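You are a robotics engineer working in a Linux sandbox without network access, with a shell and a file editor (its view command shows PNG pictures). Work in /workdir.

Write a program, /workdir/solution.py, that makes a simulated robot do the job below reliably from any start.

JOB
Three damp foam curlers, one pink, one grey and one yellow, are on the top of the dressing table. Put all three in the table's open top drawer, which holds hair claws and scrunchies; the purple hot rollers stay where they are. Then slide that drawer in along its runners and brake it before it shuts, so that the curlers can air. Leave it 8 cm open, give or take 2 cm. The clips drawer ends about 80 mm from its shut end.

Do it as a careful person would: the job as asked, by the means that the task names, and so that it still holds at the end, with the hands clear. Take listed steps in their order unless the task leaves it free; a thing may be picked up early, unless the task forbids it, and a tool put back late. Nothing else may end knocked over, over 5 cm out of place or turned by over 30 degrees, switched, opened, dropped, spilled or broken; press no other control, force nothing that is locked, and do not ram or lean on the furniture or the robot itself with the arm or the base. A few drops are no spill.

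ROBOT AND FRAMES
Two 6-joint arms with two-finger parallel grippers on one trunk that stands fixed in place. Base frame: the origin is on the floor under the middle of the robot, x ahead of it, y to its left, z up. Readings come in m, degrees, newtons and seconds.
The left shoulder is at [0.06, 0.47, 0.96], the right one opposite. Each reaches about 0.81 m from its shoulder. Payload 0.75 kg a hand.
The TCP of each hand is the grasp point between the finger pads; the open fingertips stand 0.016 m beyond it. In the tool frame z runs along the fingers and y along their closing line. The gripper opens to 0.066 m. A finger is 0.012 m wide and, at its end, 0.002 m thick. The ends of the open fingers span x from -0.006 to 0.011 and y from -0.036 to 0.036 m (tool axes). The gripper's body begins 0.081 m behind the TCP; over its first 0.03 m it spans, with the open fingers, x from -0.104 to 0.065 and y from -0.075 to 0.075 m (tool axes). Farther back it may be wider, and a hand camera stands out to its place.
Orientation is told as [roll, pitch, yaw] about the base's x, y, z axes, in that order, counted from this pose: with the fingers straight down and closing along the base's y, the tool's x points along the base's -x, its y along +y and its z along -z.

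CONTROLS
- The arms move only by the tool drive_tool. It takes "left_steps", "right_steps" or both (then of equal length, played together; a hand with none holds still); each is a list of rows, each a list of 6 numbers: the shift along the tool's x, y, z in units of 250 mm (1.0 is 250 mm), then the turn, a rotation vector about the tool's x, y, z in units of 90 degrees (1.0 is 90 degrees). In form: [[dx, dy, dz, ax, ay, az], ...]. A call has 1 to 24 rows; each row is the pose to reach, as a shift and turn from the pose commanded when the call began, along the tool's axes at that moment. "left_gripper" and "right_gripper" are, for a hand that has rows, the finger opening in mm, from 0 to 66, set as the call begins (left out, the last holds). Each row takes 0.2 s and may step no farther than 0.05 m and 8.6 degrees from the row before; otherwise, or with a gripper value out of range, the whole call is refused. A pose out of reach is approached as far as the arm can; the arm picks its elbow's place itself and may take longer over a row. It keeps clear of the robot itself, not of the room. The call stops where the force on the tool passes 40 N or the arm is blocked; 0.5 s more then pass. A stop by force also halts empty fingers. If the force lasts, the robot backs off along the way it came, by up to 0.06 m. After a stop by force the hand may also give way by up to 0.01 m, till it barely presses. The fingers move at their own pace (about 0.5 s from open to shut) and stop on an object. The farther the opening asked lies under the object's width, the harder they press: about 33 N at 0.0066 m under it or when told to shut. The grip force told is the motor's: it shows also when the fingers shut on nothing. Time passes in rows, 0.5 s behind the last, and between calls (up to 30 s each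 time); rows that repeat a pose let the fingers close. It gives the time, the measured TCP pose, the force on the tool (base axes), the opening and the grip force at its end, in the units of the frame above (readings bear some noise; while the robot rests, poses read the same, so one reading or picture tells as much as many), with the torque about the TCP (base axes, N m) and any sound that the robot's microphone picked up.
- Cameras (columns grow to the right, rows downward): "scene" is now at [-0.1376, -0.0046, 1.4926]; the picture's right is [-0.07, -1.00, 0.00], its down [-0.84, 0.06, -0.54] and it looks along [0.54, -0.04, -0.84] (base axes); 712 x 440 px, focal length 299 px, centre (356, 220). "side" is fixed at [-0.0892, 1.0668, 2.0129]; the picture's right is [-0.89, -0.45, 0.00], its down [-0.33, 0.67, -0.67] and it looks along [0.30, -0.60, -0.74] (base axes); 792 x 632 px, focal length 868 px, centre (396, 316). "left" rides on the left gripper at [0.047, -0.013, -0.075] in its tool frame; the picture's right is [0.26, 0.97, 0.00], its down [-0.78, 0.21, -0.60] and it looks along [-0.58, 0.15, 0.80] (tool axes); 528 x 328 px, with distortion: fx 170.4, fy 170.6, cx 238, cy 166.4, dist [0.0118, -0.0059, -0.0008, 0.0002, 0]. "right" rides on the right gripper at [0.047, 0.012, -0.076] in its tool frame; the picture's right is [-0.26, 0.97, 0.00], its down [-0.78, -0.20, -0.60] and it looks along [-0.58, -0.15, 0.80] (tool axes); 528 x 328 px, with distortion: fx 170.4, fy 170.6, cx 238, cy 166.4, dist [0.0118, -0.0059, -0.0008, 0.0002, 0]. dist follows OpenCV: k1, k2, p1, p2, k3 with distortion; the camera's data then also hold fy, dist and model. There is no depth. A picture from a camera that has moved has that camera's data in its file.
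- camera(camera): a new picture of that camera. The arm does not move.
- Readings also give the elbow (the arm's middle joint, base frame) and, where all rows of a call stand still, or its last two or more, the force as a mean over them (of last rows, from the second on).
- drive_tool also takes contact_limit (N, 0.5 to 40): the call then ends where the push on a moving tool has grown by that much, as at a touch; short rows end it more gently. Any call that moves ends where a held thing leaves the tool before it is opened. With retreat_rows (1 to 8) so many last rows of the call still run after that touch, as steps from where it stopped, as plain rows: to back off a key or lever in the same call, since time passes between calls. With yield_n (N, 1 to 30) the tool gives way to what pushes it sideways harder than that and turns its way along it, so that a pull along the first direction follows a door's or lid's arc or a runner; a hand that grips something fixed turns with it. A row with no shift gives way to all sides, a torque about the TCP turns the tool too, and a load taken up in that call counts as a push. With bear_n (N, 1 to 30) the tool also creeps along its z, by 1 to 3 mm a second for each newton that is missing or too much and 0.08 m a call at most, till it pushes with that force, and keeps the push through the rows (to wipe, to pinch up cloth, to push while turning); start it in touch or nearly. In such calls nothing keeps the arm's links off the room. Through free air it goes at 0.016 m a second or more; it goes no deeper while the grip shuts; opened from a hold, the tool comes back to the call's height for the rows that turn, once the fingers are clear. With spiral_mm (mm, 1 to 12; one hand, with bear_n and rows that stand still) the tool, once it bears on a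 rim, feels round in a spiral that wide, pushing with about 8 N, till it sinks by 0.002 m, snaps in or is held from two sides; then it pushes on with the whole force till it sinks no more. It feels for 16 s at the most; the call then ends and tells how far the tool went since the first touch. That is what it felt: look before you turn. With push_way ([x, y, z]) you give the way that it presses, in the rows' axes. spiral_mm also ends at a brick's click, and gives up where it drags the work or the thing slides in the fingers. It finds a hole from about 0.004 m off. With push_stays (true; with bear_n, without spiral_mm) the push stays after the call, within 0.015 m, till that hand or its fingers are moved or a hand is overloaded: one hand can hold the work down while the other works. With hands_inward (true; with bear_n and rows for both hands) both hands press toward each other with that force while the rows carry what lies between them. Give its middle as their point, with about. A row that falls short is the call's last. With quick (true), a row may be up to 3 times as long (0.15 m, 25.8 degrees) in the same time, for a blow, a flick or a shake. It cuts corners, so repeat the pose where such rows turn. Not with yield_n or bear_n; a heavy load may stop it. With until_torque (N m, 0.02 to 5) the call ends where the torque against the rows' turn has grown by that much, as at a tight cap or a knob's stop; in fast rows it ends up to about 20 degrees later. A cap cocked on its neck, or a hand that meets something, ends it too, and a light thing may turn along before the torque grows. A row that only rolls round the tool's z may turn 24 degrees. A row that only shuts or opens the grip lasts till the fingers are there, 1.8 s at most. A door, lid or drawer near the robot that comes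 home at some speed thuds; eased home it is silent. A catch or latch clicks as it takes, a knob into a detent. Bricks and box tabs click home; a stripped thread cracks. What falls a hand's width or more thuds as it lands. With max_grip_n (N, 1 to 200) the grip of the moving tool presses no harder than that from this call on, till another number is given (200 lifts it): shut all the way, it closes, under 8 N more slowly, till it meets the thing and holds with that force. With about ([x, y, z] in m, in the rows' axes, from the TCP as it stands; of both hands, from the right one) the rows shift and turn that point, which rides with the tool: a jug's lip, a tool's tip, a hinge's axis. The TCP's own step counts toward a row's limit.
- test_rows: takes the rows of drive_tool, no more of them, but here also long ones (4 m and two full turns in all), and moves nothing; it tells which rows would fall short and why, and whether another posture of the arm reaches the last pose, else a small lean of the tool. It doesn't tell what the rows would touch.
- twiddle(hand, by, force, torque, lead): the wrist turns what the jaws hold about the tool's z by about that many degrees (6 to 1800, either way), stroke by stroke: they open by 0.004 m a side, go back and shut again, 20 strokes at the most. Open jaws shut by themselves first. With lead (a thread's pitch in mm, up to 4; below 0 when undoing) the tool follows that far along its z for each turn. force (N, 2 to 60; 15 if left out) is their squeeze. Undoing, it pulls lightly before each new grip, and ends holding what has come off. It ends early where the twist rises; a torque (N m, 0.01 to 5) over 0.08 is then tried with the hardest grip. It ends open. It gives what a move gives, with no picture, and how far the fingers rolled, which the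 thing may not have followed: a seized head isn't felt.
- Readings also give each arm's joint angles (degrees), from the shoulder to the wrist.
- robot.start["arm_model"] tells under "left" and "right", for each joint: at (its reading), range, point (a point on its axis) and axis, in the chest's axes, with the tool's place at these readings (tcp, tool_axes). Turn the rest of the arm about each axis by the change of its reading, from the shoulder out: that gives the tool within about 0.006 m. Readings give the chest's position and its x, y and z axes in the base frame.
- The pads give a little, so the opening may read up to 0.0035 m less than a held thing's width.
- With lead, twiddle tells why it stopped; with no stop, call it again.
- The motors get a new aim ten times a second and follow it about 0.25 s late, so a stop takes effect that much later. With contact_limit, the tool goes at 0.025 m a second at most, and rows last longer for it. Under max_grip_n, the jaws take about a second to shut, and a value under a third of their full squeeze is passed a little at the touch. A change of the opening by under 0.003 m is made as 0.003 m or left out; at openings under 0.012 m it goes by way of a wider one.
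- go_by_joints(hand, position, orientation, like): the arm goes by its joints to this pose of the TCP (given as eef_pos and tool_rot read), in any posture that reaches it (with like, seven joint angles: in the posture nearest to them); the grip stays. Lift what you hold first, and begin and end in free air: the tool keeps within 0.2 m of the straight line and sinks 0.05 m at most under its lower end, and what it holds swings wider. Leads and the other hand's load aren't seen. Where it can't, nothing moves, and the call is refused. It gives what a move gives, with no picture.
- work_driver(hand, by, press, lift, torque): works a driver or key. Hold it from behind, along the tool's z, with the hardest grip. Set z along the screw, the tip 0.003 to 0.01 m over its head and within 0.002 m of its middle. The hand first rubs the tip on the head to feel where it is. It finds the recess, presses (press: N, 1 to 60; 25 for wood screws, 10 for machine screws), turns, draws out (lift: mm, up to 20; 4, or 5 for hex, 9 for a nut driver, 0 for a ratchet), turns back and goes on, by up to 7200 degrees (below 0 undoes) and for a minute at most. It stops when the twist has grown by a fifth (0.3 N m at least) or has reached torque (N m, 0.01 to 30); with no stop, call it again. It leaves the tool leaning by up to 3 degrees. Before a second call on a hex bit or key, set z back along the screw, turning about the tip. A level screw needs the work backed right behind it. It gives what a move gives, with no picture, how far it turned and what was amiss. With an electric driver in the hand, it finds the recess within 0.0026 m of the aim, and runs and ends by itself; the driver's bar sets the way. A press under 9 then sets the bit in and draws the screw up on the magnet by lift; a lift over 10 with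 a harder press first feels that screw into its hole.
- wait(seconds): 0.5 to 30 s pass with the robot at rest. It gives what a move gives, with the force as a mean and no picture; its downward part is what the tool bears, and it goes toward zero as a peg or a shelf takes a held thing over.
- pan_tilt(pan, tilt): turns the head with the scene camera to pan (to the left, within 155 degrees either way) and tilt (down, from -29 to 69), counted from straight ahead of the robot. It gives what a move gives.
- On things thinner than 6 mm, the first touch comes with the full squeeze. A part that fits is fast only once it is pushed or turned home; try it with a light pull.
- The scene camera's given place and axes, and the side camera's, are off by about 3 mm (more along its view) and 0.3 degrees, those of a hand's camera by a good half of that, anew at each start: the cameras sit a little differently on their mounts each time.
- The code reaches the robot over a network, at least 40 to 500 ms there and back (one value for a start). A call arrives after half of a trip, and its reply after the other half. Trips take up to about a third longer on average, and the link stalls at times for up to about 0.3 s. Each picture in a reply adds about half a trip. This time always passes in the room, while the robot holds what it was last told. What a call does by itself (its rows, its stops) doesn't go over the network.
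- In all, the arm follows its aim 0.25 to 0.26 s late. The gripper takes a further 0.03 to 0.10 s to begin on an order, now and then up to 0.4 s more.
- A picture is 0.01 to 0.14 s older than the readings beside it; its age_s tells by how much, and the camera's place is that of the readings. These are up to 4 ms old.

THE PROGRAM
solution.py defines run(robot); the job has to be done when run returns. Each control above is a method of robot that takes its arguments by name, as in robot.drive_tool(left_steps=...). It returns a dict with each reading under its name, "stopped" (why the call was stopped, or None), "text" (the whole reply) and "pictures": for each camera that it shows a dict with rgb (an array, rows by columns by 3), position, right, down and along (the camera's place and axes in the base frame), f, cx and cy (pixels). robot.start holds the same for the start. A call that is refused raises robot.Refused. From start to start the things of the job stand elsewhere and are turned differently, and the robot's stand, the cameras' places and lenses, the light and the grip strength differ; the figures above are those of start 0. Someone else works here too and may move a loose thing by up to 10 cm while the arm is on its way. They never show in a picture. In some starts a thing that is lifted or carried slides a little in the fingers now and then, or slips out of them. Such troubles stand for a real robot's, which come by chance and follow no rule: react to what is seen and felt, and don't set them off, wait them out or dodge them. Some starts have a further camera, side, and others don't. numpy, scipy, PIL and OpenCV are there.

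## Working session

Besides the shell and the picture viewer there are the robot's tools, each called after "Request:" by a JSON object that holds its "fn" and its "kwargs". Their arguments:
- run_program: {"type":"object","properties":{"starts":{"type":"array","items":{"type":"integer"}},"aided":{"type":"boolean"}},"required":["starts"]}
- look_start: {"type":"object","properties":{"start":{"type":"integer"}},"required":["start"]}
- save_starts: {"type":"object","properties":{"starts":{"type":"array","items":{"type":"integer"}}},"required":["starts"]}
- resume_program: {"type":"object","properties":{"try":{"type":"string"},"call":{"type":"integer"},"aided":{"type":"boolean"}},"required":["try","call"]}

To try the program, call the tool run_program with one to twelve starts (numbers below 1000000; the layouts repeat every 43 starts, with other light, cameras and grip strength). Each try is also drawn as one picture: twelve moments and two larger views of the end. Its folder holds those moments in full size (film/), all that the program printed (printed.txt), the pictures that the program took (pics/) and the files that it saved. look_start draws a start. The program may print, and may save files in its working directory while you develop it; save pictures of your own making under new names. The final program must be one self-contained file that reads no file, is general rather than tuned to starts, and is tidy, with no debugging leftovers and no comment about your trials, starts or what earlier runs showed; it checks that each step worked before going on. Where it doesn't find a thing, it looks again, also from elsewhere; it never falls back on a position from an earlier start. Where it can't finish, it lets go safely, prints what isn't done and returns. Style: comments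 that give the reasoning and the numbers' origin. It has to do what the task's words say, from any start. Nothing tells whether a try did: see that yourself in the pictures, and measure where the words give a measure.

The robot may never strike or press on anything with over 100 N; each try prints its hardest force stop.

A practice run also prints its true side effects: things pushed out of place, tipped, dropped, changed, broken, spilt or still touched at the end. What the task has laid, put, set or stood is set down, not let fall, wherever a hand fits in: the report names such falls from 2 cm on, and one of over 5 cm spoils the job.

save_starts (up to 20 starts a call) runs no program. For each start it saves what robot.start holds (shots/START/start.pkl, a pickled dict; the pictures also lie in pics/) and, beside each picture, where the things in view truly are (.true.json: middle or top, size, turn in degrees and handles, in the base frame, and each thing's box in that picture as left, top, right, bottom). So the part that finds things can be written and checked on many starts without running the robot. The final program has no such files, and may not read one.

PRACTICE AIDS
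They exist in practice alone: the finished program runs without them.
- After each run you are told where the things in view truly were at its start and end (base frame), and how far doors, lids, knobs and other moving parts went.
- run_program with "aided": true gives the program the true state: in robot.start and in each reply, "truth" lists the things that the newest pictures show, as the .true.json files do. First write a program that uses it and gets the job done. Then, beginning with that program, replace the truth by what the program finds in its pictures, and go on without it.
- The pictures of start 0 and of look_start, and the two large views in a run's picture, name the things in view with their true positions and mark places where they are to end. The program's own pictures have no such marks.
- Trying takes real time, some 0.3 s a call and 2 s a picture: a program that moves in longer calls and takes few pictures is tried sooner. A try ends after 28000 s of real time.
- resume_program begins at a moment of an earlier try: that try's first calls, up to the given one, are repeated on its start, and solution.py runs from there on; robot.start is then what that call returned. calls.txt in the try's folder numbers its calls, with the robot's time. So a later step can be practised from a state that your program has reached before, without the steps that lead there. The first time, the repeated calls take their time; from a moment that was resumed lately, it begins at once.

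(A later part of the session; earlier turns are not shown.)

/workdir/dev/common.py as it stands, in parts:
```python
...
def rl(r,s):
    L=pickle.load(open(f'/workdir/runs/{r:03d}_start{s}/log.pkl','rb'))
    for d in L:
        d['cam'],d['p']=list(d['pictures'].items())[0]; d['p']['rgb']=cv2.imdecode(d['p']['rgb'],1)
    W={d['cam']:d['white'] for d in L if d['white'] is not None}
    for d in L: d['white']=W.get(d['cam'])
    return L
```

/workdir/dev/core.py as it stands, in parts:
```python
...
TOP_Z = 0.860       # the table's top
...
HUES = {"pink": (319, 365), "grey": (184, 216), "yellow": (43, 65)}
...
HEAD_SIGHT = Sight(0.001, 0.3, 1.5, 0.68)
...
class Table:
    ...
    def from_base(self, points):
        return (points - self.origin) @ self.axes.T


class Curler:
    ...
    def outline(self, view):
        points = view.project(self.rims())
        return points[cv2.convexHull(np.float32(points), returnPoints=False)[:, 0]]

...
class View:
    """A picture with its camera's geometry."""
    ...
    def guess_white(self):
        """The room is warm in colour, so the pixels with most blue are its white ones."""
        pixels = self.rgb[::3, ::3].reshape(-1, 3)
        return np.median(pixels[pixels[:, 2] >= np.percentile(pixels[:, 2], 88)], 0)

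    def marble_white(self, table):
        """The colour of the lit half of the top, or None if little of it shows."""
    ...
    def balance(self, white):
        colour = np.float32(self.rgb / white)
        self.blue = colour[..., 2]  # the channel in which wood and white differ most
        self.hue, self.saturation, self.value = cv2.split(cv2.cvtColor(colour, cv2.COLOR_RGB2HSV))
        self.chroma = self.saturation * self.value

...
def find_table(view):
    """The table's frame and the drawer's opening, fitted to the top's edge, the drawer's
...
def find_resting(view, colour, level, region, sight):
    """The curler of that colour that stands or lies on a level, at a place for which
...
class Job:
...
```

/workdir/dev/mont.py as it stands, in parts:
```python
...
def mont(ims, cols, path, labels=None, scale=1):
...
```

```bash
cd /workdir/dev && sed -n 900,1325p core.py
```

```text
    def in_drawer(self, point):
        u, v, _ = self.table.from_base(point)
        return -self.table.gap < u < 0.2 and abs(v) < WALL_HALF

    def missing(self):
        return [c for c in HUES if c not in self.waiting and c not in self.stowed]

    def survey(self):
        """With the arms out of the way, see what is on the top and in the drawer."""
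        for arm in self.arms:
            arm.park()
        view = self.look("scene")
        self.table = find_table(view) or self.table
        # A curler counts as stowed while its colour shows within 0.04 m (12 pixels) of its berth.
        self.stowed = {colour: curler for colour, curler in self.stowed.items() if 20 < np.sum(
            view.foam(colour) & binary_dilation(curler.silhouette(view), iterations=12))}
        self.waiting = {}
        for colour in self.missing():
            if curler := find_resting(view, colour, TOP_Z, self.on_top, HEAD_SIGHT):
                self.waiting[colour] = curler
        self.top = top_clutter(view, self.table, self.waiting.values())
        self.floor = drawer_clutter(view, self.table)
        if not self.waiting and self.missing():
            self.search()

    def search(self):
        """Look for missing curlers with the hands' cameras: over the top, and only then in
        the drawer, where a scrunchie might pass for one."""
        for u, v in ((0.1, 0.25), (0.1, 0.45), (0.05, 0.65), (0.05, 0.0), (-0.08, 0.0)):
            place = self.table.to_base([u, v, CARRY_Z])
            arm = min(self.arms, key=lambda arm: np.linalg.norm(place - arm.shoulder))
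            axes = aim(heading_of(place - arm.shoulder), 25)
            place = hover_point(arm, place, axes)
            if arm.spare_reach(place, axes) < 0:
                continue
            self.other(arm).park()
            arm.move(place, axes)
            view = self.look(arm.side)
            for colour in self.missing():
                if curler := find_resting(view, colour, TOP_Z, self.on_top, HAND_SIGHT):
                    self.waiting[colour] = curler
                elif u < 0 and (curler := find_resting(view, colour, FLOOR_Z, self.in_drawer,
                                                       HAND_SIGHT)):
                    self.stowed[colour] = curler
            if self.waiting:
                return
        for arm in self.arms:
            arm.park()

    # ---- taking a curler from the top

    def choose_grasp(self):
        """The clearest grasp; among equals the nearest, which frees the way to the others."""
        grasps = []
        for arm, curler in product(self.arms, self.waiting.values()):
            others = [other for other in self.waiting.values() if other is not curler]
            if grasp := plan_grasp(arm, curler, others, self.top):
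                grasps.append(grasp)
        if not grasps:
            raise Mishap("no curler on the top is within reach")
        return max(grasps, key=lambda grasp: grasp.score
                   - 0.02 * np.linalg.norm(grasp.curler.centre - grasp.arm.shoulder))

    def look_again(self, arm, wanted, slack):
        """Take the wanted curler's place from the hand's camera. Tells whether that curler or
        a neighbour in full view is off by `slack` more than that camera's 5 degrees explain."""
        view, changed = self.look(arm.side), False
        for colour, known in list(self.waiting.items()):
            leeway = slack + np.radians(5) * np.linalg.norm(known.centre - view.origin)
            in_place = partial(within, leeway, known.centre)
            # Where a curler is expected, a poorer outline will do than elsewhere.
            seen = (find_resting(view, colour, TOP_Z, self.on_top, HAND_SIGHT) or
                    find_resting(view, colour, TOP_Z, in_place, HAND_SIGHT._replace(match=0.75)))
            moved = seen and not in_place(seen.centre)
            if known is wanted:
                if seen is None:
                    raise Mishap(f"the {colour} curler is no longer where it was seen")
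                self.waiting[colour] = seen
                changed |= moved or abs(seen.axis @ known.axis) < 0.95
            elif moved and view.shows(seen.rims()):
                self.waiting[colour], changed = seen, True
        return changed

    def approach(self):
        """Hover before a curler. Plan anew if the hand's camera shows that any was moved.

        The first new plan rests on a new survey, which has the curlers and the things
        round them in one picture. After that the hand's camera has the last word."""
        for first in (True, False, False, False):
            grasp = self.choose_grasp()
            arm = grasp.arm
            self.other(arm).park()
            point = pick_point(grasp.curler, grasp.axes)
            hover = hover_point(arm, point, grasp.axes)
            arm.move(hover, grasp.axes)
            arm.move(point - STAND_OFF * grasp.axes[:, 2], grasp.axes)
            # The head camera errs by 0.01 m. After a new survey, a small miss is the arm's.
            changed = self.look_again(arm, grasp.curler, 0.01 if first else 0.025)
            curler = self.waiting[grasp.curler.colour]
            if not changed and arm.spare_reach(pick_point(curler, grasp.axes), grasp.axes) >= 0:
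                return grasp._replace(curler=curler)
            arm.move(hover, grasp.axes)
            if first:
                self.survey()
        raise Mishap("the curlers do not stay put")

    def close_in(self, arm, curler, axes, point_on, doubt):
        """Bring the open fingers round a curler by the hand's own camera, and shut them.
        The arm's errors cancel as the curler comes between the pads."""
        # Across the curler, the pads are 0.012 m wide. Along the closing line the fingers
        # have 0.008 m or more to spare. Along the curler, a grip 0.005 m off still holds.
        tolerance = np.array([0.0035, 0.005, 0.005])
        # A joint that reverses sticks for up to 0.03 m, so a miss that one nudge does
        # not nearly cure gets a new run-up.
        for back, leeway in 2 * [(0.055, 0), (0.02, 0), (0, 1), (0, 1.7)]:
            arm.move(point_on(curler, axes) - back * axes[:, 2], axes, step=0.02)
            seen = find_near(self.look(arm.side), curler, doubt)
            if seen is None or not within(0.025, seen.centre, curler.centre):
                raise Mishap(f"the {curler.colour} curler is not before the {arm.side} hand")
            curler = seen
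            miss = (point_on(curler, axes) - arm.position) @ frame_about(curler.axis, axes[:, 1])
            if np.all(abs(miss) < leeway * tolerance):
                arm.grip(pointing_from(curler, axes))
                return
        raise Mishap(f"the {arm.side} hand does not get round the {curler.colour} curler")

    def pick(self):
        """Take a curler and lift it. Returns the arm."""
        arm, curler, axes, opening, _ = self.approach()
        hover = hover_point(arm, pick_point(curler, axes), axes)
        if abs(arm.opening - opening) > 0.003:
            arm.release(opening)
        doubt = (0.015, 0.015, 0.007, 4, 4) if curler.upright else (0.015, 0.007, 0.015, 4, 15)
        try:
            self.close_in(arm, curler, axes, pick_point, doubt)
            del self.waiting[curler.colour]
            # Straight up at first; the joints' friction swallows 0.03 m of this.
            arm.move(arm.position + 0.06 * UP - 0.015 * axes[:, 2], axes, step=0.02)
            arm.move(hover, axes)
        except Mishap:
            if not arm.held:
                arm.release(opening)
                arm.move(hover, axes)
            raise
        return arm

    # ---- passing it to the other hand

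    def other(self, arm):
        return self.arms[arm is self.arms[0]]

    def berth(self, arm, holds=None):
        holds = holds or [(tilt, arm.held) for tilt in range(-35, 41, 5)]
        return plan_berth(arm, holds, self.table, self.floor, self.stowed.values())

    def bring_over_drawer(self, arm, position, axes):
        """Carry along the top as far as the drawer, not across the open floor."""
        u, v, _ = self.table.from_base(arm.position)
        if abs(v) > WALL_HALF:
            corner = self.table.to_base([min(u, 0.03), np.sign(v) * (WALL_HALF - 0.03), CARRY_Z])
            arm.move(corner, arm.raised(corner, heading_of(corner - arm.shoulder)))
        arm.move(position, axes)

    def hand_over(self, giver, tilt):
        """Pass the curler on above the drawer. The giver rolls over so that the free end
        points at the taker, whose fingers close crosswise to the giver's and so cannot
        meet them. The taker grips askew by the tilt that it will need in the drawer."""
        taker, side = self.other(giver), giver.outward
        # Midway between the shoulders, as far as that is well over the drawer.
        line = self.table.to_base(grid([-self.table.gap / 2], np.linspace(-0.1, 0.1, 11), [1.0]))
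        place = min(line.reshape(-1, 3), key=lambda point: abs(point[1]))
        # The hands share the slant so that neither wrist comes near to straight. A curler
        # that was taken lying points up from the fingers already and needs no roll.
        pitch = 90 - 0.4 * abs(giver.slant)
        rolls = (90, 180) if giver.slant > 0 else (0,)
        turns = [giver.raised(place, -90 * side)]
        turns += [aim(-90 * side, pitch, -roll * side) for roll in rolls]
        self.bring_over_drawer(giver, place, turns[0])
        done = 1
        try:
            for axes in turns[1:]:
                giver.move(place, axes)
                done += 1
            self.take_from(giver, taker, tilt)
        finally:
            # Back the way it turned: the wrist's roll ends at 175 degrees.
            for axes in reversed(turns[:min(done, len(turns) - 1)]):
                giver.move(place + [0, 0.17 * side, 0.05], axes)
        return taker

    def take_from(self, giver, taker, tilt):
        doubt = (0.015, 0.015, 0.015, 6, 12)
        for tries_left in (2, 1, 0):
            if taker.opening < WIDE - 0.003:
                taker.release()
            curler = giver.load()
            for back in (STAND_OFF + 0.02, STAND_OFF):
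                # The camera's side of the hand faces the robot, clear of the table.
                closing = np.cross(curler.axis, [1.0, 0.0, 0.0])
                axes = frame_about(-curler.axis, closing) @ turn(TOOL_Y, -tilt)
                ready = grip_point(pointing_from(curler, axes), axes) - back * axes[:, 2]
                taker.move(ready, axes)
                giver.check_hold()
                curler = find_near(self.look(taker.side), curler, doubt) or curler
            try:
                self.close_in(taker, pointing_from(curler, axes), axes, grip_point, doubt)
                self.ease_off(giver, taker)
                break
            except Mishap:
                holds = giver.still_holds()
                taker.release()
                taker.move(ready, axes)
                if not (holds and tries_left):
                    raise
        away = giver.position - 0.07 * giver.load().axis
        giver.release()
        giver.move(away, step=0.02)
        taker.check_hold()

    @staticmethod
    def ease_off(giver, taker):
        """As the giver eases, the foam flattens the other way. The taker's fingers follow
        it by 0.002 m or more, down to 0.02 m, and the giver steadies it till they have."""
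        before = taker.opening
        for _ in range(3):
            giver.set_fingers(giver.opening + 0.0035, rows=4)
            taker.check_hold()
            if taker.opening > max(before - 0.001, 0.022):
                raise Mishap(f"the {taker.side} hand is not on the curler")
            if taker.opening < giver.opening - 0.004:
                return

    # ---- setting it down

    def line_up(self, arm):
        """Hover over a berth, and see on the way whether the curler has slid in the fingers."""
        if berth := self.berth(arm):
            above = np.append(berth.position[:2], CLEAR_Z)
            self.bring_over_drawer(arm, hover_point(arm, above, berth.axes), berth.axes)
            seen = find_near(self.look(arm.side), arm.load(), (0.008, 0.001, 0.012, 2, 10))
            if seen and seen.match > 0.87:
                arm.held = seen.into(arm.position, arm.axes)
            return self.berth(arm) or berth
        raise Mishap(f"the {arm.side} hand does not reach the drawer's floor")

    def stow(self, arm):
        """Set the held curler on the drawer's floor and take the hand out."""
        berth = self.line_up(arm)
        for lane in list(self.lanes[arm]):
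            position, axes = berth.position + lane * self.table.inward, berth.axes
            above = np.append(position[:2], CLEAR_Z)
            arm.move(above, axes)
            # This far down only the fingers are in the mouth; from there on, feel the way.
            arm.move(np.append(position[:2], FRONT_Z + 0.02), axes, step=0.02)
            # Aim 0.005 m deep, as the arm may read that much low; a scrunchie is 0.02 m thick.
            if arm.lower(position - 0.005 * UP, axes) < 0.035:
                break
            self.lanes[arm].rotate(-1)  # the hand met the mouth: that lane comes last from now on
            arm.move(above, axes, step=0.02)
        else:
            raise Mishap("the hand does not get down into the drawer")
        self.stowed[arm.held.colour] = arm.load()
        arm.release(AJAR)
        arm.move(position + 0.06 * UP, axes, step=0.012)
        arm.move(above, axes, step=0.025)

    def put_back(self, arm):
        """Set a curler that cannot be stowed on the freest part of the top within reach."""
        pitch = (arm.slant + 15) % 90 - 15  # at which the curler stands, or else lies
        spots = grid(np.arange(0.04, 0.2, 0.02), np.arange(-0.25, 0.55, 0.02), [TOP_Z])
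        choices = []
        for spot, lean in product(self.table.to_base(spots.reshape(-1, 3)), (0, LEAN)):
            axes = aim(heading_of(spot - arm.shoulder), pitch + lean)
            position = spot - (arm.held.rims() @ axes[2]).min() * UP
            if min(arm.spare_reach(position + up * UP, axes) for up in (0, 0.06)) > 0.005:
                centres, radii = hand_spheres(position, axes, AJAR)
                room = room_round(np.vstack([centres, spot]), np.append(radii, LENGTH / 2),
                                  self.waiting.values(), self.top)
                from_edge = self.table.from_base(spot)[0] - LENGTH / 2
                choices.append((min(room, from_edge) - 1e-3 * lean, position, axes))
        if not choices:
            raise Mishap(f"the {arm.side} hand finds no place to set its curler down")
        _, position, axes = max(choices, key=lambda choice: choice[0])
        hover = hover_point(arm, position, axes)
        arm.rise()
        arm.move(hover_point(arm, arm.position, arm.axes))
        arm.move(hover, axes)
        arm.move(position + 0.06 * UP, axes)
        arm.lower(position - 0.005 * UP, axes)
        arm.release(AJAR)
        arm.move(position + 0.06 * UP, axes, step=0.012)
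        arm.move(hover, axes)

    def free_hands(self):
        for arm in self.arms:
            if arm.still_holds():
                self.other(arm).release()
                self.other(arm).park()
                self.put_back(arm)

    def deliver(self, arm):
        """Stow the held curler, by the other hand if that one has a clearly better berth."""
        own = self.berth(arm)
        passed = self.berth(self.other(arm), [(t, upright_hold(t)) for t in range(0, 26, 5)])
        if passed and (own is None or passed.score > own.score + 0.016):  # 0.004 m of room
            arm = self.hand_over(arm, passed.tilt)
        self.stow(arm)

    def stow_curlers(self):
        """Three rounds do it; the others are for curlers that were moved or have slipped."""
        for _ in range(10):
            self.survey()
            if not self.waiting:
                return
            try:
                self.deliver(self.pick())
            except Mishap as mishap:
                print(f"Trying again: {mishap}.")
                self.free_hands()
        self.survey()

    # ---- the drawer

    def measure_opening(self):
        """Bring the drawer's opening up to date; False if its front is hidden."""
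        opening = find_opening(self.look("scene"), self.table)
        self.table.opening = opening or self.table.opening
        return opening is not None

    def reach_before_drawer(self, u, z):
        """Put shut fingertips before the drawer's front, as near to its middle as an arm
        reaches all the way in. Returns that arm."""
        table, axes = self.table, aim(self.table.heading, PUSH_PITCH[0])
        last = u + table.opening - WANTED_OPENING
        choices = [(min(0.03, *(arm.spare_reach(table.to_base(place), axes) for place in
                                ([u, v, CLEAR_Z], [u, v, z], [last, v, z]))) - 0.1 * abs(v), arm, v)
                   for v in np.linspace(-0.15, 0.15, 7) for arm in reversed(self.arms)]
        _, arm, v = max(choices, key=lambda choice: choice[0])
        arm.set_fingers(0)
        arm.move(table.to_base([u, v, CLEAR_Z]), axes)
        arm.move(table.to_base([u, v, FRONT_Z + 0.05]), axes)
        if arm.lower(table.to_base([u, v, z]), axes) > 0.012:
            arm.park()
            raise Mishap("the fingers do not get down before the drawer")
        return arm

    def slide_drawer(self):
        """Slide the drawer in with the fingertips on its front, in ever shorter and slower
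        strokes, measuring after each, so that it comes to rest at the wanted opening.

        A stretching arm's friction reads as 20 N and more, which together with the drawer's
        drag would pass the 40 N stop. So the hand pushes by swinging from the wrist."""
        table = self.table
        trail = FRONT_THICKNESS + 0.012  # of the TCP behind the front's inner face, in touch
        first, z = -table.gap - trail - 0.023, FRONT_Z - 0.016
        arm = self.reach_before_drawer(first, z)
        u, v, _ = table.from_base(arm.position)
        hanging = aim(table.heading, PUSH_PITCH[0])
        try:
            for _ in range(30):
                rest = table.opening - WANTED_OPENING
                if rest < OPENING_TOLERANCE / 6:
                    break
                stroke = np.clip(0.7 * rest, 0.007, 0.025)
                pitch = np.degrees(np.arcsin(arm.axes[:, 2] @ table.inward + stroke / HAND))
                if pitch > PUSH_PITCH[1]:  # off the front, bring the wrist up for a new swing
                    arm.move(table.to_base([u - 0.03, v, z]), hanging)
                    u, v, _ = table.from_base(arm.position)
                    continue
                arm.move(table.to_base([u + stroke, v, z]), aim(table.heading, pitch),
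                         step=min(0.006, stroke / 3))
                (u, v, _), before = table.from_base(arm.position), table.opening
                table.opening = min(before, SETBACK - u - trail)  # holds while the front is hidden
                if self.measure_opening() and table.opening < before - 0.003:
                    trail = -table.gap - u
        finally:
            arm.move(table.to_base([max(u - 0.05, first), v, z + 0.01]), hanging, step=0.015)
            arm.park()

    def do(self):
        self.locate_table()
        self.stow_curlers()
        if self.waiting:
            raise Mishap("not all curlers could be taken from the top")
        for _ in range(4):
            try:
                self.slide_drawer()
            except Mishap as mishap:
                print(f"Starting over at the drawer: {mishap}.")
            if not self.measure_opening():
                self.locate_table()
            if self.table.opening < WANTED_OPENING + OPENING_TOLERANCE / 2:
                break

    def let_go(self):
        """Set down what a hand still holds and draw the hands in, as far as each step goes."""
        for step in [self.free_hands] + [arm.park for arm in self.arms]:
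            try:
                step()
            except (Mishap, self.robot.Refused) as mishap:
                print(f"The hands are not clear: {mishap}.")

    def report(self):
        undone = [f"the {colour} curler is not seen in the drawer"
                  for colour in HUES if colour not in self.stowed]
        if self.table is None or abs(self.table.opening - WANTED_OPENING) > OPENING_TOLERANCE:
            undone.append("the drawer does not stand 8 cm open")
        if undone:
            print("Not done: " + "; ".join(undone) + ".")
        else:
            print(f"Done: the curlers are in the drawer, {1000 * self.table.opening:.0f} mm open.")


def run(robot):
    job = Job(robot)
    try:
        job.do()
    except (Mishap, robot.Refused) as mishap:
        print(f"Giving up: {mishap}.")
        job.let_go()
    job.report()
```

```bash
cd /workdir/dev && cat h11.py; cat mo.py; cat pf.py; cat sm.py; ls /workdir; ls /workdir/* | head -50
```

```text
# find_resting now vs. v1 on all survey and approach pictures, all colours (also the stowed ones: decoys)
from common import *; from core import *
import core_v1,sys
part=int(sys.argv[1]); R={'scene':[],'hand':[]}
class Q: pass
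for f in (sorted(glob.glob('/workdir/runs/01[5-9]*/log.pkl')+glob.glob('/workdir/runs/02[02-9]*/log.pkl')))[part::2]:
    r,s=f.split('/')[3].split('_start'); L=rl(int(r),int(s)); q=Q(); q.start=L[1]; j=Job(q); j.table=find_table(View(L[1]['p'],L[1]['white'])); seq=[]
    for i,d in enumerate(L):
        if not any(k in d['tag'] for k in('<survey','<look_again','<search')): continue
        v=View(d['p'],d['white']); sight=HEAD_SIGHT if d['cam']=='scene' else HAND_SIGHT; o=''
        for c in HUES:
            a,b=find_resting(v,c,TOP_Z,j.on_top,sight),core_v1.find_resting(v,c,TOP_Z,j.on_top,sight)
            if a: o+=c[0] if a.upright else c[0].upper()
            if a and b: R['scene' if d['cam']=='scene' else 'hand'].append((a.match,b.match))
            if (a is None)!=(b is None) or a and (np.linalg.norm(a.centre-b.centre)>.004 or abs(a.axis@b.axis)<.99):
                print(f'{int(r)}:{s}:{i}',d['cam'],c,*[x and ((j.table.from_base(x.centre)*1000).round(),x.upright,round(x.match,2)) for x in(a,b)])
        seq.append(('|' if d['cam']=='scene' else '')+(o or '-'))
    print(r,s,' '.join(seq),flush=True)
for k in R: print(k,len(R[k]),np.percentile(R[k],[0,1,10,50],axis=0).T.round(2))
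import sys,cv2,numpy as np,glob
d=sys.argv[1]; I=sys.argv[2:]
def im(i):
    f=glob.glob(f'/workdir/runs/{d}/pics/{int(i):03d}_*.png')[0]; a=cv2.imread(f)
    if a.shape[1]>600: a=a[110:330,190:544]
    a=np.ascontiguousarray(cv2.resize(a,(528,328))); cv2.putText(a,str(i),(5,20),0,.7,(0,255,0),2); return a
A=[im(i) for i in I]
while len(A)%3: A.append(A[0]*0)
cv2.imwrite('/workdir/dev/v/a.png',np.vstack([np.hstack(A[k:k+3]) for k in range(0,len(A),3)]))
# pf.py run:start:pic,pic ... -> montage with patches (thin) and the fit (white)
import sys
from common import *; from core import *; from mont import mont
ims=[];lab=[]
for a in sys.argv[1:]:
    r,s,ks=a.split(':'); L=rl(int(r),int(s))
    for k in map(int,ks.split(',')):
        d=L[k]; v=View(d['p'],d['white']); im=d['p']['rgb'].copy(); g,doubt=d['guess']
        for p in patches(v,g['colour'],.2): cv2.drawContours(im,cv2.findContours(np.uint8(p),1,2)[0],-1,(255,0,0),1)
        c=find_near(v,Curler(g['colour'],g['centre'],g['frame'],g['width']),doubt)
        if c: cv2.polylines(im,[np.int32(c.outline(v))],True,(0,255,0),1)
        ims.append(im); lab.append(f'{s}:{k} {d["cam"]} {c and round(c.match,2)}')
mont(ims,2 if len(ims)<5 else 3,'v/a.png',lab)
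# one-paragraph summary of each trace of a run
import sys,glob,re,numpy as np
for d in sorted(glob.glob(f'/workdir/runs/{int(sys.argv[1]):03d}_*'),key=lambda d:int(d.split('start')[1])):
    try: L=open(d+'/trace.txt').read().split('\n')
    except: continue
    F=lambda l: np.array(re.search(r'F \[(.*?)\]',l)[1].split(),float)
    at=lambda l: re.search(r'at \[(.*?)\]',l)[1].split()
    push=[int(np.linalg.norm(F(l))) for l in L if 'slide_drawer<do' in l]
    side=[l.split()[1] for l in L if 'slide_drawer<do' in l][:1]
    o=[]
    for i,l in enumerate(L):
        if 'fingers (0,)' in l and 'find_near' in L[i-1]:
            n=0;k=i-1
            while 'close_in' in L[k-2]: n+=1;k-=3
            o.append('%s%d%s'%(l.split()[1].upper(),n,re.sub(r'\s+',' ',re.search(r'tool (\[.*?\])',L[i-1])[1])))
        if 'fingers (0.05,' in l and 'lower' in L[i-1]: o.append('set(%s Fz%d)\n    '%(','.join(at(L[i-1])),F(L[i-1])[2]))
    print(d.split('/')[-1],'maxF',max(int(np.linalg.norm(F(l))) for l in L if ' F [' in l and 'slide_drawer<do' not in l),'push',side,push[2:-1],[l.strip() for l in L if 'SOUND' in l],'\n    ',' '.join(o).strip())
__pycache__
dev
pics
runs
shots
solution.py
start0
/workdir/solution.py

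/workdir/__pycache__:
solution.cpython-313.pyc

/workdir/dev:
build.sh
col.py
common.py
core.py
core_old.py
core_v1.py
dbg.py
ed.py
fake.py
fr.py
fr2.py
fr3.py
geo.py
geo2.py
h1.py
h10.py
h11.py
h2.py
h3.pkl
h3.py
h4.py
h5.py
h5.txt
h6.py
h7.py
h8.py
h9.py
herr.py
hs.py
kin.py
mo.py
mont.py
mv.py
p1.py
pf.py
pv.py
q1.py
q2.py
sm.py
t1.py
t2.py
t3.py
t4.py
t5.py
```

```bash
cd /workdir/dev && cat fake.py | head -80; cat dbg.py
```

```text
# kinematic dry run of the whole job on all layouts
from common import *
import core,sys,kin
from core import *
np.set_printoptions(precision=0,suppress=True,linewidth=200)
class Fake:
    class Refused(Exception): pass
    def __init__(s,d): s.start=d; s.r=dict(d); s.Q=[]
    def drive_tool(s,**k):
        side='left' if 'left_steps' in k else 'right'; a=Arm(s,s.r,side); p,R=a.position,a.axes
        f=sys._getframe(1)
        while f.f_code.co_name in('drive','move','move_straight','rise','lower'): f=f.f_back
        for row in np.array(k[side+'_steps']):
            P=p+R@row[:3]*.25; A=R@Rotation.from_rotvec(row[3:]*90,degrees=True).as_matrix()
            s.Q.append((side,f.f_code.co_name,kin.ik(a.shoulder,P,A)))
        s.r[side+'_eef_pos']=P; s.r[side+'_tool_rot']=Rotation.from_matrix(A@aim(0,0).T).as_euler('xyz',degrees=True)
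        if side+'_gripper' in k: s.r[side+'_opening']=max(k[side+'_gripper']/1000,.02)
        s.r['stopped']=None; return s.r
_det=Arm.detour
def det(s,*a):
    o=_det(s,*a)
    if o: print('   detour',s.side,sys._getframe(2).f_code.co_name,o[0]*1000,s.posture(*o))
    return o
Arm.detour=det
def dry(s,lying=None):
    d,th=load(s); rb=Fake(d); j=Job(rb)
    v=View(d['pictures']['scene']); t=find_table(v)
    if t is None: return None
    w=v.marble_white(t)
    if w is not None: v.balance(w)
    C={c:Curler(c,np.array(x['centre']),np.eye(3)) for c,x in zip(HUES,[x for x in th if x['name']=='foam curler'])}
    if lying is not None:
        for c in C.values(): c.centre[2]=TOP_Z+RADIUS; c.frame=frame_about(turn(UP,lying.uniform(0,180))[:,0],UP)
    j.table=t; j.top=Clutter(v,np.zeros(v.hue.shape,bool),TOP_Z); j.floor=drawer_clutter(v,t)
    def survey():
        for a in j.arms: a.park()
        j.waiting={c:k for c,k in C.items() if c not in j.stowed}
    j.survey=survey; j.look=lambda c:v
    core.find_resting=lambda v,c,*a:C[c]; core.find_near=lambda v,g,d:g
    j.measure_opening=lambda:True; j.ease_off=lambda *a:None
    if os.environ.get('PB'):
        st=j.stow; n=[0]
        def stow(a):
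            n[0]+=1
            if n[0] in(1,3): j.line_up(a); j.put_back(a)
            else: st(a)
        j.stow=stow
    try: j.stow_curlers(); j.slide_drawer()
    except Mishap as m: print(s,m,[(round(np.linalg.norm(c.centre[:2]-[.06,.47]),2),round((heading_of(c.axis)-heading_of(c.centre-SHOULDER['left']))%180)) for c in j.waiting.values()])
    if j.waiting: print(s,'LEFT',[(round(np.linalg.norm(c.centre[:2]-[.06,.47]),3),round((heading_of(c.axis)-heading_of(c.centre-SHOULDER['left']))%180)) for c in j.waiting.values()])
    bad={}
    for side,w,q in rb.Q:
        for n,x,lim in (('span',q[6],593),('flex',-abs(q[4]),-10),('q4',abs(q[3]),150),('q6',abs(q[5]),160),('q2',q[1],68),('q5',q[4],123)):
            if x>lim: bad[side[0],w,n]=max(bad.get((side[0],w,n),-99),int(x))
    return bad
if __name__=='__main__':
    rng=np.random.default_rng(int(sys.argv[1])) if sys.argv[1:] else None
    for s in starts():
        b=dry(s,rng)
        if b or b is None: print(s,b and {':'.join(k):v for k,v in b.items()})


# ======== debug wrapper
import pickle, sys, time as _time
np.set_printoptions(precision=1, suppress=True, linewidth=250)
_run = run; _LOG = []; _TXT = []; _S = {}
def _p(*a): _TXT.append(' '.join(str(x) for x in a))
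def _who():
    f = sys._getframe(2); n = []
    while f and len(n) < 2:
        if f.f_code.co_name not in ('move', '_move', 'w', '_look'): n.append(f.f_code.co_name)
        f = f.f_back
    return '<'.join(n)
class _R:
    def __init__(s, r): s.r = r
    def __getattr__(s, k): return getattr(s.r, k)
    def go_by_joints(s, **k):
        d = s.r.go_by_joints(**k); _p('   BYJOINTS', d[k['hand'] + '_joint angles'], d['stopped']); return d
    def camera(s, camera):
        d = s.r.camera(camera=camera); j = _S['job']
        _LOG.append({**{k: v for k, v in j.readings.items() if k not in ('arm_model', 'truth')}, **d, 'white': j.whites.get(camera), 'tag': _who()})
        _S['truth'] = d.get('truth'); _p(f'  [pic {len(_LOG)-1} {camera}]', [t['now'] for t in d.get('truth', []) if t['name'] == 'clips drawer' and 'now' in t and t['now'] != .21] or '')
        return d
_i = Job.__init__
def _init(s, r): _i(s, r); _S['job'] = s
Job.__init__ = _init
_m = Arm.move
_dt = Arm.detour
def _det(s, *a):
    o = _dt(s, *a)
    if o: _p('   DETOUR', s.side, s.posture(*o))
    return o
Arm.detour = _det
def _move(s, position, axes=None, step=0.04, **k):
    a = s.axes if axes is None else axes
    try: return _m(s, position, axes, step, **k)
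    finally:
        r = s.readings; t = _S['job'].table
        _p(r['t'], s.side[0], _who(), 'at', np.int32((t.from_base(s.position) if t else s.position) * 1000), 'err', (s.position - position) @ a * 1000, '%.0fdeg' % np.degrees(Rotation.from_matrix(s.axes @ a.T).magnitude()), 'F', np.int32(r[s.side + '_ft_force']), 'op', s.opening, 'q', np.int32(r[s.side + '_joint angles'])[[0, 1, 3, 4, 5, 6]], (r["stopped"] or "").replace("the force on the tool changed by as much as was asked", "touch").split(";")[0][11:90])
Arm.move = _move
_f = Arm.set_fingers
def _sf(s, *a, **k):
    _f(s, *a, **k); r = s.readings; _p(r['t'], s.side[0], 'fingers', a, r['left_opening'], r['right_opening'], r[s.side + '_grip_force'], r['stopped'] or '')
Arm.set_fingers = _sf
_d = Arm.drive
def _drv(s, *a, **k):
    o = _d(s, *a, **k)
    for l in s.readings['text'].split('\n'):
        if 'sound' in l or 'heard' in l or 'thud' in l: _p('   SOUND', l)
    return o
Arm.drive = _drv
def _desc(c):
    if c is None: return None
    j = _S['job']; s = f'{c.colour} {j.table.from_base(c.centre)*1000} tilt {np.degrees(np.arccos(min(1,abs(c.axis[2])))):.0f} m {c.match:.2f}'
    cam = list(_LOG[-1]['pictures'])[0]
    for a in j.arms:
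        if a.side == cam:
            h = pointing_from(c, a.axes).into(a.position, a.axes); s += f' tool {h.centre*1000} {np.degrees(np.arctan2(h.axis[:2], h.axis[2]))}'
    T = [t for t in _S.get('truth') or [] if t['name'] == 'foam curler']
    if T:
        t = min(T, key=lambda t: np.linalg.norm(t['centre'] - c.centre)); s += f" vs true {(c.centre-t['centre'])*1000} tilt {t['tilt']}"
    return s
def _wrap(name, show):
    f = globals()[name]
    def w(*a, **k):
        t0 = _time.time(); o = f(*a, **k); _p('    ', name, show(o, a), '(%.1fs)' % (_time.time() - t0) if _time.time() - t0 > 1 else '')
        if name == 'find_near': _LOG[-1]['guess'] = (a[1].__dict__, a[2])
        return o
    globals()[name] = w
_wrap('find_resting', lambda o, a: _desc(o) or f'{a[1]} {a[2]} None')
_wrap('find_near', lambda o, a: _desc(o))
_wrap('find_table', lambda o, a: o and (o.origin[:2] * 1000, round(float(o.heading), 1), round(float(o.opening), 4)))
_wrap('find_opening', lambda o, a: o and round(o, 4))
_wrap('plan_grasp', lambda o, a: o and f'{o.arm.side} {o.curler.colour} pitch {np.degrees(np.arccos(-o.axes[2,2])):.0f} swing {heading_of(o.axes[:,2])-heading_of(o.curler.centre-o.arm.shoulder):.0f} open {o.opening} score {o.score*1000:.1f}')
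_wrap('plan_berth', lambda o, a: o and f'{a[0].side} {a[2].from_base(o.position)*1000} tilt {o.tilt} score {o.score*1000:.1f}')
def run(robot):
    try: _run(_R(robot))
    finally:
        for d in _LOG:
            for p in d['pictures'].values(): p['rgb'] = cv2.imencode('.png', p['rgb'])[1]
        pickle.dump(_LOG, open('log.pkl', 'wb')); open('trace.txt', 'w').write('\n'.join(_TXT) + '\n')
```

```bash
cd /workdir/dev && cat > h12.py <<'EOF'
from common import *; from core import *; from mont import mont
class Q: pass
ims=[];lab=[]
for r,s in((20,105),(20,96)):
    L=rl(r,s); q=Q(); q.start=L[1]; j=Job(q)
    for i,d in enumerate(L):
        if d['cam']!='scene' or not any(k in d['tag'] for k in('<survey','locate')): continue
        v=View(d['p'],d['white']); t=find_table(v); j.table=t or j.table
        if d['white'] is None and j.table is not None:
            w=v.marble_white(j.table)
            if w is not None: v.balance(w)
        o=[];im=d['p']['rgb'].copy()
        for c in HUES:
            a=find_resting(v,c,TOP_Z,j.on_top,HEAD_SIGHT)
            if a:
                o.append((c,a.upright,round(a.match,2),(j.table.from_base(a.centre)*1000).round().tolist())); cv2.polylines(im,[np.int32(a.outline(v))],True,(0,255,0),1)
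        print(r,s,i,d['tag'],t and (t.origin.round(3),round(t.heading,1),round(t.opening,3)),o)
        last=im
        if i==1: ims.append(im[100:340,150:560]);lab.append(f'{s}:{i}')
    ims.append(last[100:340,150:560]);lab.append(f'{s}:last')
ims=[cv2.resize(a,None,fx=2,fy=2) for a in ims]
mont(ims,2,'v/a.png',lab)
EOF
python3 h12.py; time python3 fake.py
```

```text
20 105 0 look<locate_table (array([ 0.517, -0.112,  0.   ]), np.float64(2.9), np.float64(0.21)) [('pink', np.True_, np.float64(0.97), [88.0, 236.0, 891.0]), ('grey', np.True_, np.float64(0.92), [181.0, 433.0, 891.0]), ('yellow', np.True_, np.float64(0.94), [55.0, 416.0, 891.0])]
20 105 1 look<survey (array([ 0.517, -0.112,  0.   ]), np.float64(2.9), np.float64(0.209)) [('pink', np.True_, np.float64(0.93), [89.0, 236.0, 891.0]), ('grey', np.True_, np.float64(0.93), [182.0, 433.0, 891.0]), ('yellow', np.True_, np.float64(0.91), [55.0, 416.0, 891.0])]
20 105 7 look<survey (array([ 0.517, -0.112,  0.   ]), np.float64(2.9), np.float64(0.209)) [('pink', np.True_, np.float64(0.95), [89.0, 236.0, 891.0]), ('grey', np.True_, np.float64(0.93), [181.0, 432.0, 891.0])]
20 105 10 look<survey (array([ 0.517, -0.112,  0.   ]), np.float64(2.9), np.float64(0.209)) [('pink', np.True_, np.float64(0.96), [69.0, 320.0, 891.0]), ('grey', np.True_, np.float64(0.93), [181.0, 432.0, 891.0])]
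20 105 21 look<survey (array([ 0.517, -0.112,  0.   ]), np.float64(2.9), np.float64(0.209)) [('grey', np.True_, np.float64(0.92), [181.0, 432.0, 891.0])]
20 105 32 look<survey (array([ 0.517, -0.112,  0.   ]), np.float64(2.9), np.float64(0.209)) [('grey', np.False_, np.float64(0.77), [251.0, -226.0, 876.0])]
20 96 0 look<locate_table (array([0.504, 0.242, 0.   ]), np.float64(37.9), np.float64(0.211)) [('pink', np.True_, np.float64(0.91), [84.0, 238.0, 891.0]), ('yellow', np.True_, np.float64(0.88), [105.0, 416.0, 891.0])]
20 96 1 look<survey (array([0.5 , 0.24, 0.  ]), np.float64(37.9), np.float64(0.21)) [('pink', np.True_, np.float64(0.89), [83.0, 236.0, 891.0])]
20 96 7 look<survey (array([0.5 , 0.24, 0.  ]), np.float64(37.9), np.float64(0.21)) []
20 96 14 look<survey (array([0.5 , 0.24, 0.  ]), np.float64(37.9), np.float64(0.21)) []
20 96 21 look<survey (array([0.5 , 0.24, 0.  ]), np.float64(38.0), np.float64(0.211)) []
real	1m59.031s
user	1m58.856s
sys	0m0.271s
```

View /workdir/dev/v/a.png

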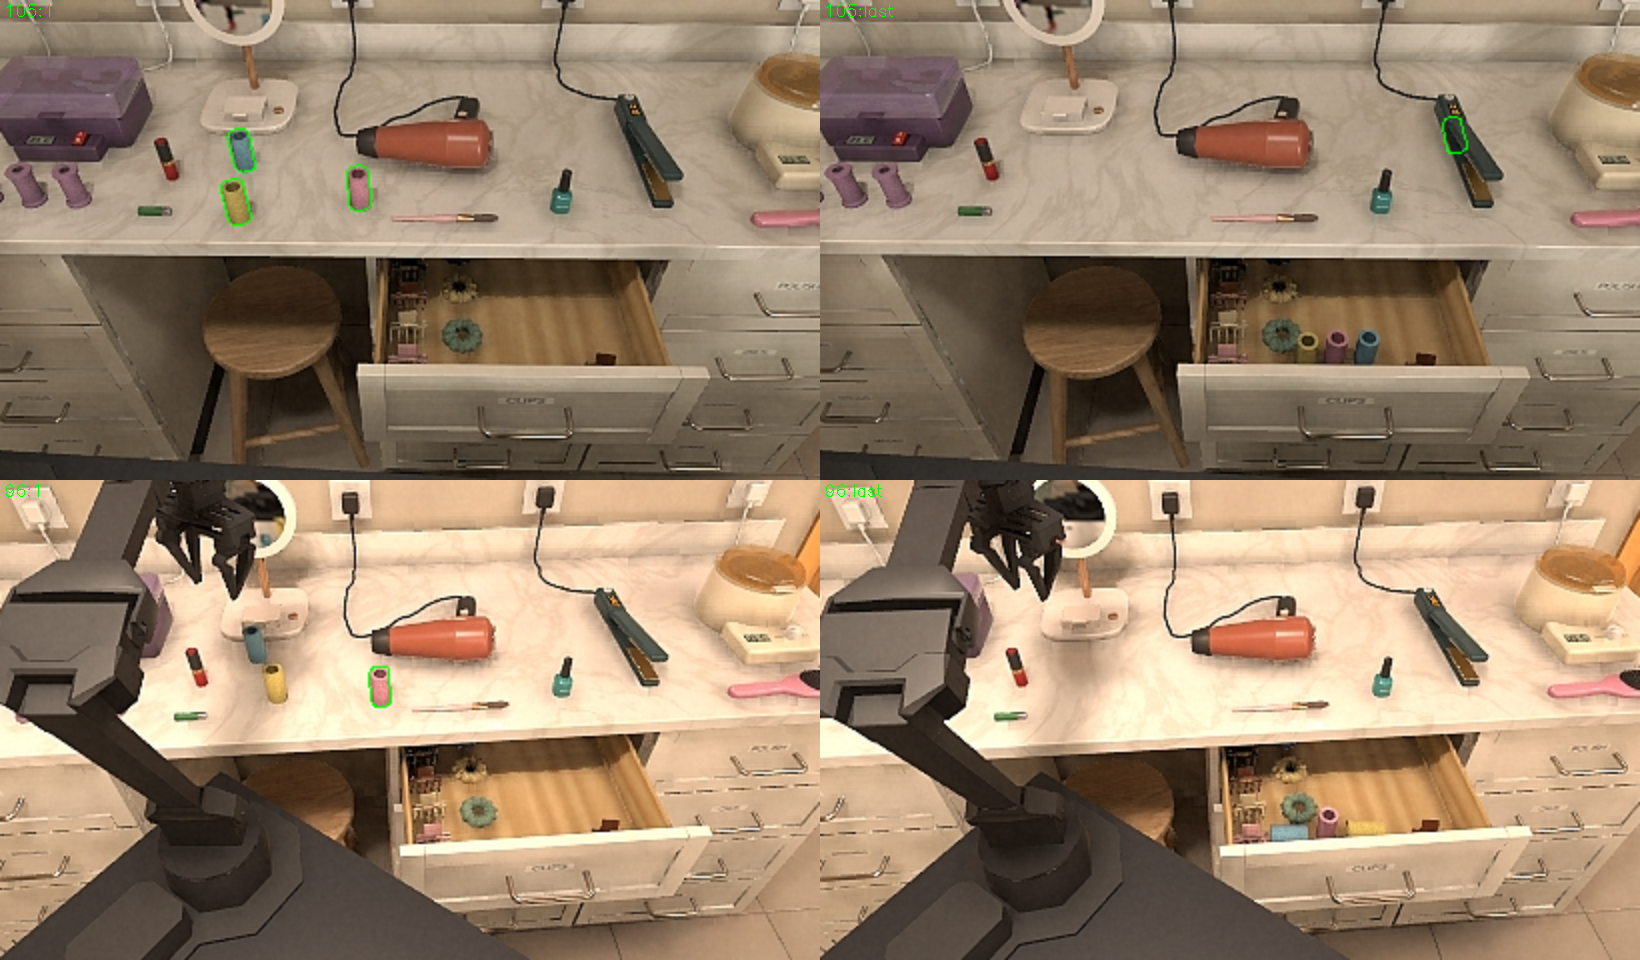

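```bash
cd /workdir/dev && grep -v ' at \[' ../runs/020_start96/trace.txt | cut -c1-170 | head -70; cat ../runs/020_start96/printed.txt; cat common.py; cat > h13.py <<'EOF'
from common import *; from core import *; from mont import mont
np.set_printoptions(precision=2,suppress=True,linewidth=200)
L=rl(20,96); d=L[1]; v=View(d['p'],d['white']); t=find_table(v); print(d['white'],v.guess_white(),v.marble_white(t)); v.balance(v.marble_white(t))
for c,(x,y) in dict(grey=(277,182),yellow=(288,202),pink=(340,204)).items():
    print(c,d['p']['rgb'][y,x]); 
    for a in (v.hue,v.saturation,v.value): print(a[y-2:y+7:4,x-6:x+7])
EOF
python3 h13.py
```

```text
  [pic 0 scene] 
     find_table (array([503.9, 241.8]), 37.9, 0.2107) 
  [pic 1 scene] 
     find_table (array([500.2, 239.9]), 37.9, 0.2104) 
     find_resting pink [ 83.3 236.3 890.9] tilt 0 m 0.89 vs true [-2.4  6.5 -0.1] tilt 0 
     find_resting grey 0.86 None 
     find_resting yellow 0.86 None 
     plan_grasp left pink pitch 25 swing 0 open 0.066 score 26.6 
     plan_grasp None 
  [pic 2 left] 
     find_resting pink [ 81.6 227.9 884.4] tilt 0 m 0.98 tool [  8.5  -7.  110.4] [25.  -0.6] vs true [ 1.5 -1.2 -6.6] tilt 0 
  [pic 3 left] 
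     find_near pink [ 84.5 226.8 883.7] tilt 2 m 0.98 tool [ 5.3 -0.5 69. ] [26.9  0.2] vs true [ 4.4 -0.3 -7.3] tilt 0 
  [pic 4 left] 
     find_near pink [ 85.1 226.4 885.4] tilt 4 m 0.98 tool [ 6.5  2.6 31.3] [28.6 -0. ] vs true [ 5.1 -0.2 -5.6] tilt 0 
  [pic 5 left] 
     find_near pink [ 86.2 226.1 885.9] tilt 4 m 0.98 tool [ 4.6  0.6 11.6] [28.8 -0. ] vs true [ 6.2  0.2 -5.1] tilt 0 
19.5 l fingers (0,) 0.02 0.0659 8.5 
     plan_berth left [-72.5  22.3 710.5] tilt 10 score 45.7 
     plan_berth None 
     plan_berth left [-72.5  22.3 710.5] tilt 10 score 45.7 
  [pic 6 left] 
     find_near pink [ -90.1   45.6 1006.1] tilt 17 m 0.96 tool [ 6.8 -0.6 15.2] [20.5  0.1] vs true [ 5.   1.5 -5.9] tilt 16 
     plan_berth left [-72.2  16.2 715.2] tilt 5 score 49.8 
40.4 l fingers (0.05,) 0.05 0.0659 0.0 
  [pic 7 scene] 
     find_table (array([500.2, 240. ]), 37.9, 0.2104) 
     find_resting grey 0.86 None 
     find_resting yellow 0.86 None 
  [pic 8 left] 
     find_resting grey [216.3 450.8 886.1] tilt 2 m 0.98 tool [ 38.3 226.9 137.3] [27.7 -0.6] vs true [ 1.  -1.5 -4.9] tilt 0 
     find_resting yellow [104.2 403.4 887.8] tilt 1 m 0.99 tool [ 98.5 125.8 106.4] [26.8 -0.6] vs true [ 0.7 -1.7 -3.2] tilt 0 
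     plan_grasp left grey pitch 30 swing -15 open 0.066 score -11.9 
     plan_grasp left yellow pitch 65 swing 45 open 0.066 score 4.3 
     plan_grasp None 
     plan_grasp None 
  [pic 9 left] 
     find_resting grey 0.86 None 
     find_resting grey 0.86 None 
     find_resting yellow [111.7 411.1 898.1] tilt 2 m 0.96 tool [  4.8   3.1 102.4] [63.6  1.7] vs true [1.9 9.  7.1] tilt 0 
58.0 l fingers (0.066,) 0.0659 0.0659 0.1 
  [pic 10 left] 
     find_near yellow [112.1 409.5 897.1] tilt 3 m 0.97 tool [15.8 -1.2 61.7] [63.1  3.5] vs true [3.2 8.  6.1] tilt 0 
  [pic 11 left] 
     find_near yellow [113.3 408.7 896.5] tilt 1 m 0.96 tool [14.2 -2.1 26.1] [65.3  2.2] vs true [4.6 8.1 5.5] tilt 0 
  [pic 12 left] 
     find_near yellow [113.5 408.7 895.5] tilt 1 m 0.96 tool [13.7 -3.4  5.8] [63.7 -0.8] vs true [4.8 8.2 4.5] tilt 0 
66.5 l fingers (0,) 0.0189 0.0659 7.1 
     plan_berth left [-72.1 -52.9 697.7] tilt 0 score 40.5 
     plan_berth None 
     plan_berth left [-72.1 -52.9 697.7] tilt 0 score 40.5 
  [pic 13 left] 
     find_near yellow [ -89.9  -41.4 1017.2] tilt 58 m 0.89 tool [11.6 -1.8  3.4] [57.5 -0.3] vs true [ 2.7  2.  -3.8] tilt 62 
     plan_berth left [-72.1 -51.6 699. ] tilt 0 score 38.0 
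90.1 l fingers (0.05,) 0.0496 0.0659 0.0 
  [pic 14 scene] 
     find_table (array([500.2, 239.9]), 37.9, 0.2104) 
     find_resting grey 0.86 None 
  [pic 15 left] 
     find_resting grey [216.7 450.7 886.1] tilt 2 m 0.98 tool [ 37.4 226.8 139.3] [27.5 -0.3] vs true [ 1.3 -1.3 -4.9] tilt 0 
     plan_grasp left grey pitch 55 swing 45 open 0.066 score 1.0 
     plan_grasp None 
  [pic 16 left] 
     find_resting grey [220.1 460.  894.1] tilt 2 m 0.98 tool [  8.6   7.7 102. ] [53.7  3.7] vs true [-1.8  8.1  3.1] tilt 0 
107.2 l fingers (0.066,) 0.0659 0.0659 0.0 
  [pic 17 left] 
     find_near grey [222.1 460.2 893.4] tilt 2 m 0.97 tool [12.2  0.1 65. ] [53.1  1.4] vs true [-0.3  9.5  2.4] tilt 0 
  [pic 18 left] 
     find_near grey [222.9 458.7 892.9] tilt 4 m 0.98 tool [10.9 -6.5 28.7] [50.4 -0.4] vs true [1.2 8.7 1.9] tilt 0 
  [pic 19 left] 
Done: the curlers are in the drawer, 76 mm open.
import pickle, json, glob, os, numpy as np
def load(s):
    d=pickle.load(open(f'/workdir/shots/{s}/start.pkl','rb'))
    th={}
    for f in glob.glob(f'/workdir/shots/{s}/pics/*.true.json'):
        for t in json.load(open(f))['things']:
            key=(t['name'],tuple(t.get('centre',t.get('top'))))
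            th[key]=t
    return d,list(th.values())
def starts():
    return sorted(int(x) for x in os.listdir('/workdir/shots'))
def frame(th):
    """origin: handle at start (z=0); u: into table; v: left"""
    h=[t for t in th if t['name']=='clips drawer' and 'handles' in t][0]
    tp=[t for t in th if t['name']=='clips drawer' and 'top' in t][0]
    o=np.array(h['handles'][0]); u=np.array(tp['top'])-o; u[2]=0; u/=np.linalg.norm(u); o[2]=0
    return o,np.array([u,[-u[1],u[0],0],[0,0,1]])
import cv2
def proj(p,P):
    P=np.asarray(P,float); d=P-p['position']
    z=d@p['along']; x=d@p['right']/z; y=d@p['down']/z
    if 'dist' in p:
        k1,k2,p1,p2,k3=p['dist']; r=x*x+y*y; g=1+k1*r+k2*r*r+k3*r**3
        x,y=x*g+2*p1*x*y+p2*(r+2*x*x), y*g+p1*(r+2*y*y)+2*p2*x*y
    return np.stack([p['cx']+p['f']*x,p['cy']+p.get('fy',p['f'])*y],-1)
def samp(im,uv):
    return cv2.remap(im,uv[...,0].astype('f4'),uv[...,1].astype('f4'),cv2.INTER_LINEAR)
def runlog(r):
    f=glob.glob(f'/workdir/runs/{int(r):03d}_*/log.pkl')[0]; L=pickle.load(open(f,'rb'))
    for d in L:
        d['cam'],d['p']=list(d['pictures'].items())[0]
        if d['p']['rgb'].ndim<3: d['p']['rgb']=cv2.imdecode(d['p']['rgb'],1)
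    return L
def rl(r,s):
    L=pickle.load(open(f'/workdir/runs/{r:03d}_start{s}/log.pkl','rb'))
    for d in L:
        d['cam'],d['p']=list(d['pictures'].items())[0]; d['p']['rgb']=cv2.imdecode(d['p']['rgb'],1)
    W={d['cam']:d['white'] for d in L if d['white'] is not None}
    for d in L: d['white']=W.get(d['cam'])
    return L
[253.95 229.99 195.89] [252.4  222.93 187.93] [253.96 230.62 196.4 ]
grey [ 98 115 109]
[[ 29.86 187.23 196.89 199.42 199.58 198.88 198.85 198.99 199.93 201.74 201.98  33.76  22.55]
 [ 10.91   2.56 194.64 196.85 199.21 200.42 201.32 201.55 201.18 201.66 203.17 206.5  305.09]
 [ 16.35  12.89 355.68 199.45 197.38 199.41 201.02 202.23 202.92 203.09 202.89 202.43 207.08]]
[[0.07 0.08 0.2  0.27 0.29 0.29 0.3  0.29 0.27 0.23 0.13 0.04 0.15]
 [0.08 0.02 0.07 0.21 0.28 0.3  0.31 0.31 0.31 0.3  0.24 0.13 0.02]
 [0.12 0.09 0.03 0.05 0.19 0.28 0.31 0.32 0.32 0.32 0.28 0.19 0.04]]
[[0.47 0.44 0.48 0.52 0.55 0.56 0.58 0.59 0.58 0.57 0.5  0.41 0.44]
 [0.66 0.58 0.48 0.46 0.5  0.53 0.55 0.56 0.57 0.58 0.58 0.54 0.53]
 [0.69 0.67 0.6  0.45 0.4  0.43 0.46 0.48 0.5  0.51 0.51 0.49 0.5 ]]
yellow [252 203 110]
[[40.91 43.25 44.1  44.3  44.53 44.84 44.85 44.64 43.59 41.68 38.53 31.64 18.7 ]
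 [34.43 39.58 42.72 44.17 44.45 44.55 44.66 44.42 43.89 43.33 41.52 36.92 26.12]
 [27.53 34.71 39.03 41.53 43.24 44.39 44.64 44.51 44.34 43.74 41.65 38.86 33.58]]
[[0.36 0.44 0.45 0.46 0.47 0.48 0.47 0.46 0.45 0.4  0.3  0.17 0.1 ]
 [0.23 0.35 0.43 0.46 0.48 0.49 0.48 0.46 0.48 0.46 0.38 0.25 0.12]
 [0.12 0.21 0.37 0.44 0.46 0.46 0.46 0.47 0.47 0.46 0.43 0.33 0.12]]
[[0.75 0.81 0.89 0.93 0.94 0.96 0.97 0.97 0.95 0.9  0.85 0.85 0.87]
 [0.75 0.75 0.8  0.85 0.87 0.88 0.91 0.93 0.9  0.86 0.83 0.84 0.9 ]
 [0.75 0.72 0.66 0.7  0.75 0.78 0.8  0.8  0.78 0.77 0.73 0.71 0.88]]
pink [255 169 166]
[[212.24 336.05 344.01 341.04 339.56 338.92 338.23 339.69 340.49 342.67 345.87 346.12 349.56]
 [250.19 331.24 343.81 342.21 341.58 341.5  340.46 340.44 341.19 343.1  347.76 349.89 349.11]
 [267.42 324.49 348.41 345.74 342.86 342.3  341.76 341.71 343.44 346.38 349.28 347.53 325.84]]
[[0.07 0.11 0.26 0.3  0.3  0.29 0.29 0.3  0.3  0.3  0.25 0.14 0.07]
 [0.03 0.1  0.23 0.29 0.31 0.32 0.32 0.31 0.31 0.3  0.27 0.17 0.09]
 [0.02 0.06 0.21 0.3  0.32 0.32 0.32 0.31 0.32 0.32 0.27 0.15 0.04]]
[[1.   0.81 0.79 0.86 0.92 0.94 0.95 0.94 0.93 0.89 0.86 0.92 0.96]
 [1.01 0.91 0.82 0.86 0.9  0.9  0.92 0.93 0.93 0.89 0.83 0.87 0.95]
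 [1.01 0.9  0.73 0.74 0.8  0.82 0.84 0.85 0.82 0.79 0.78 0.85 0.96]]
```

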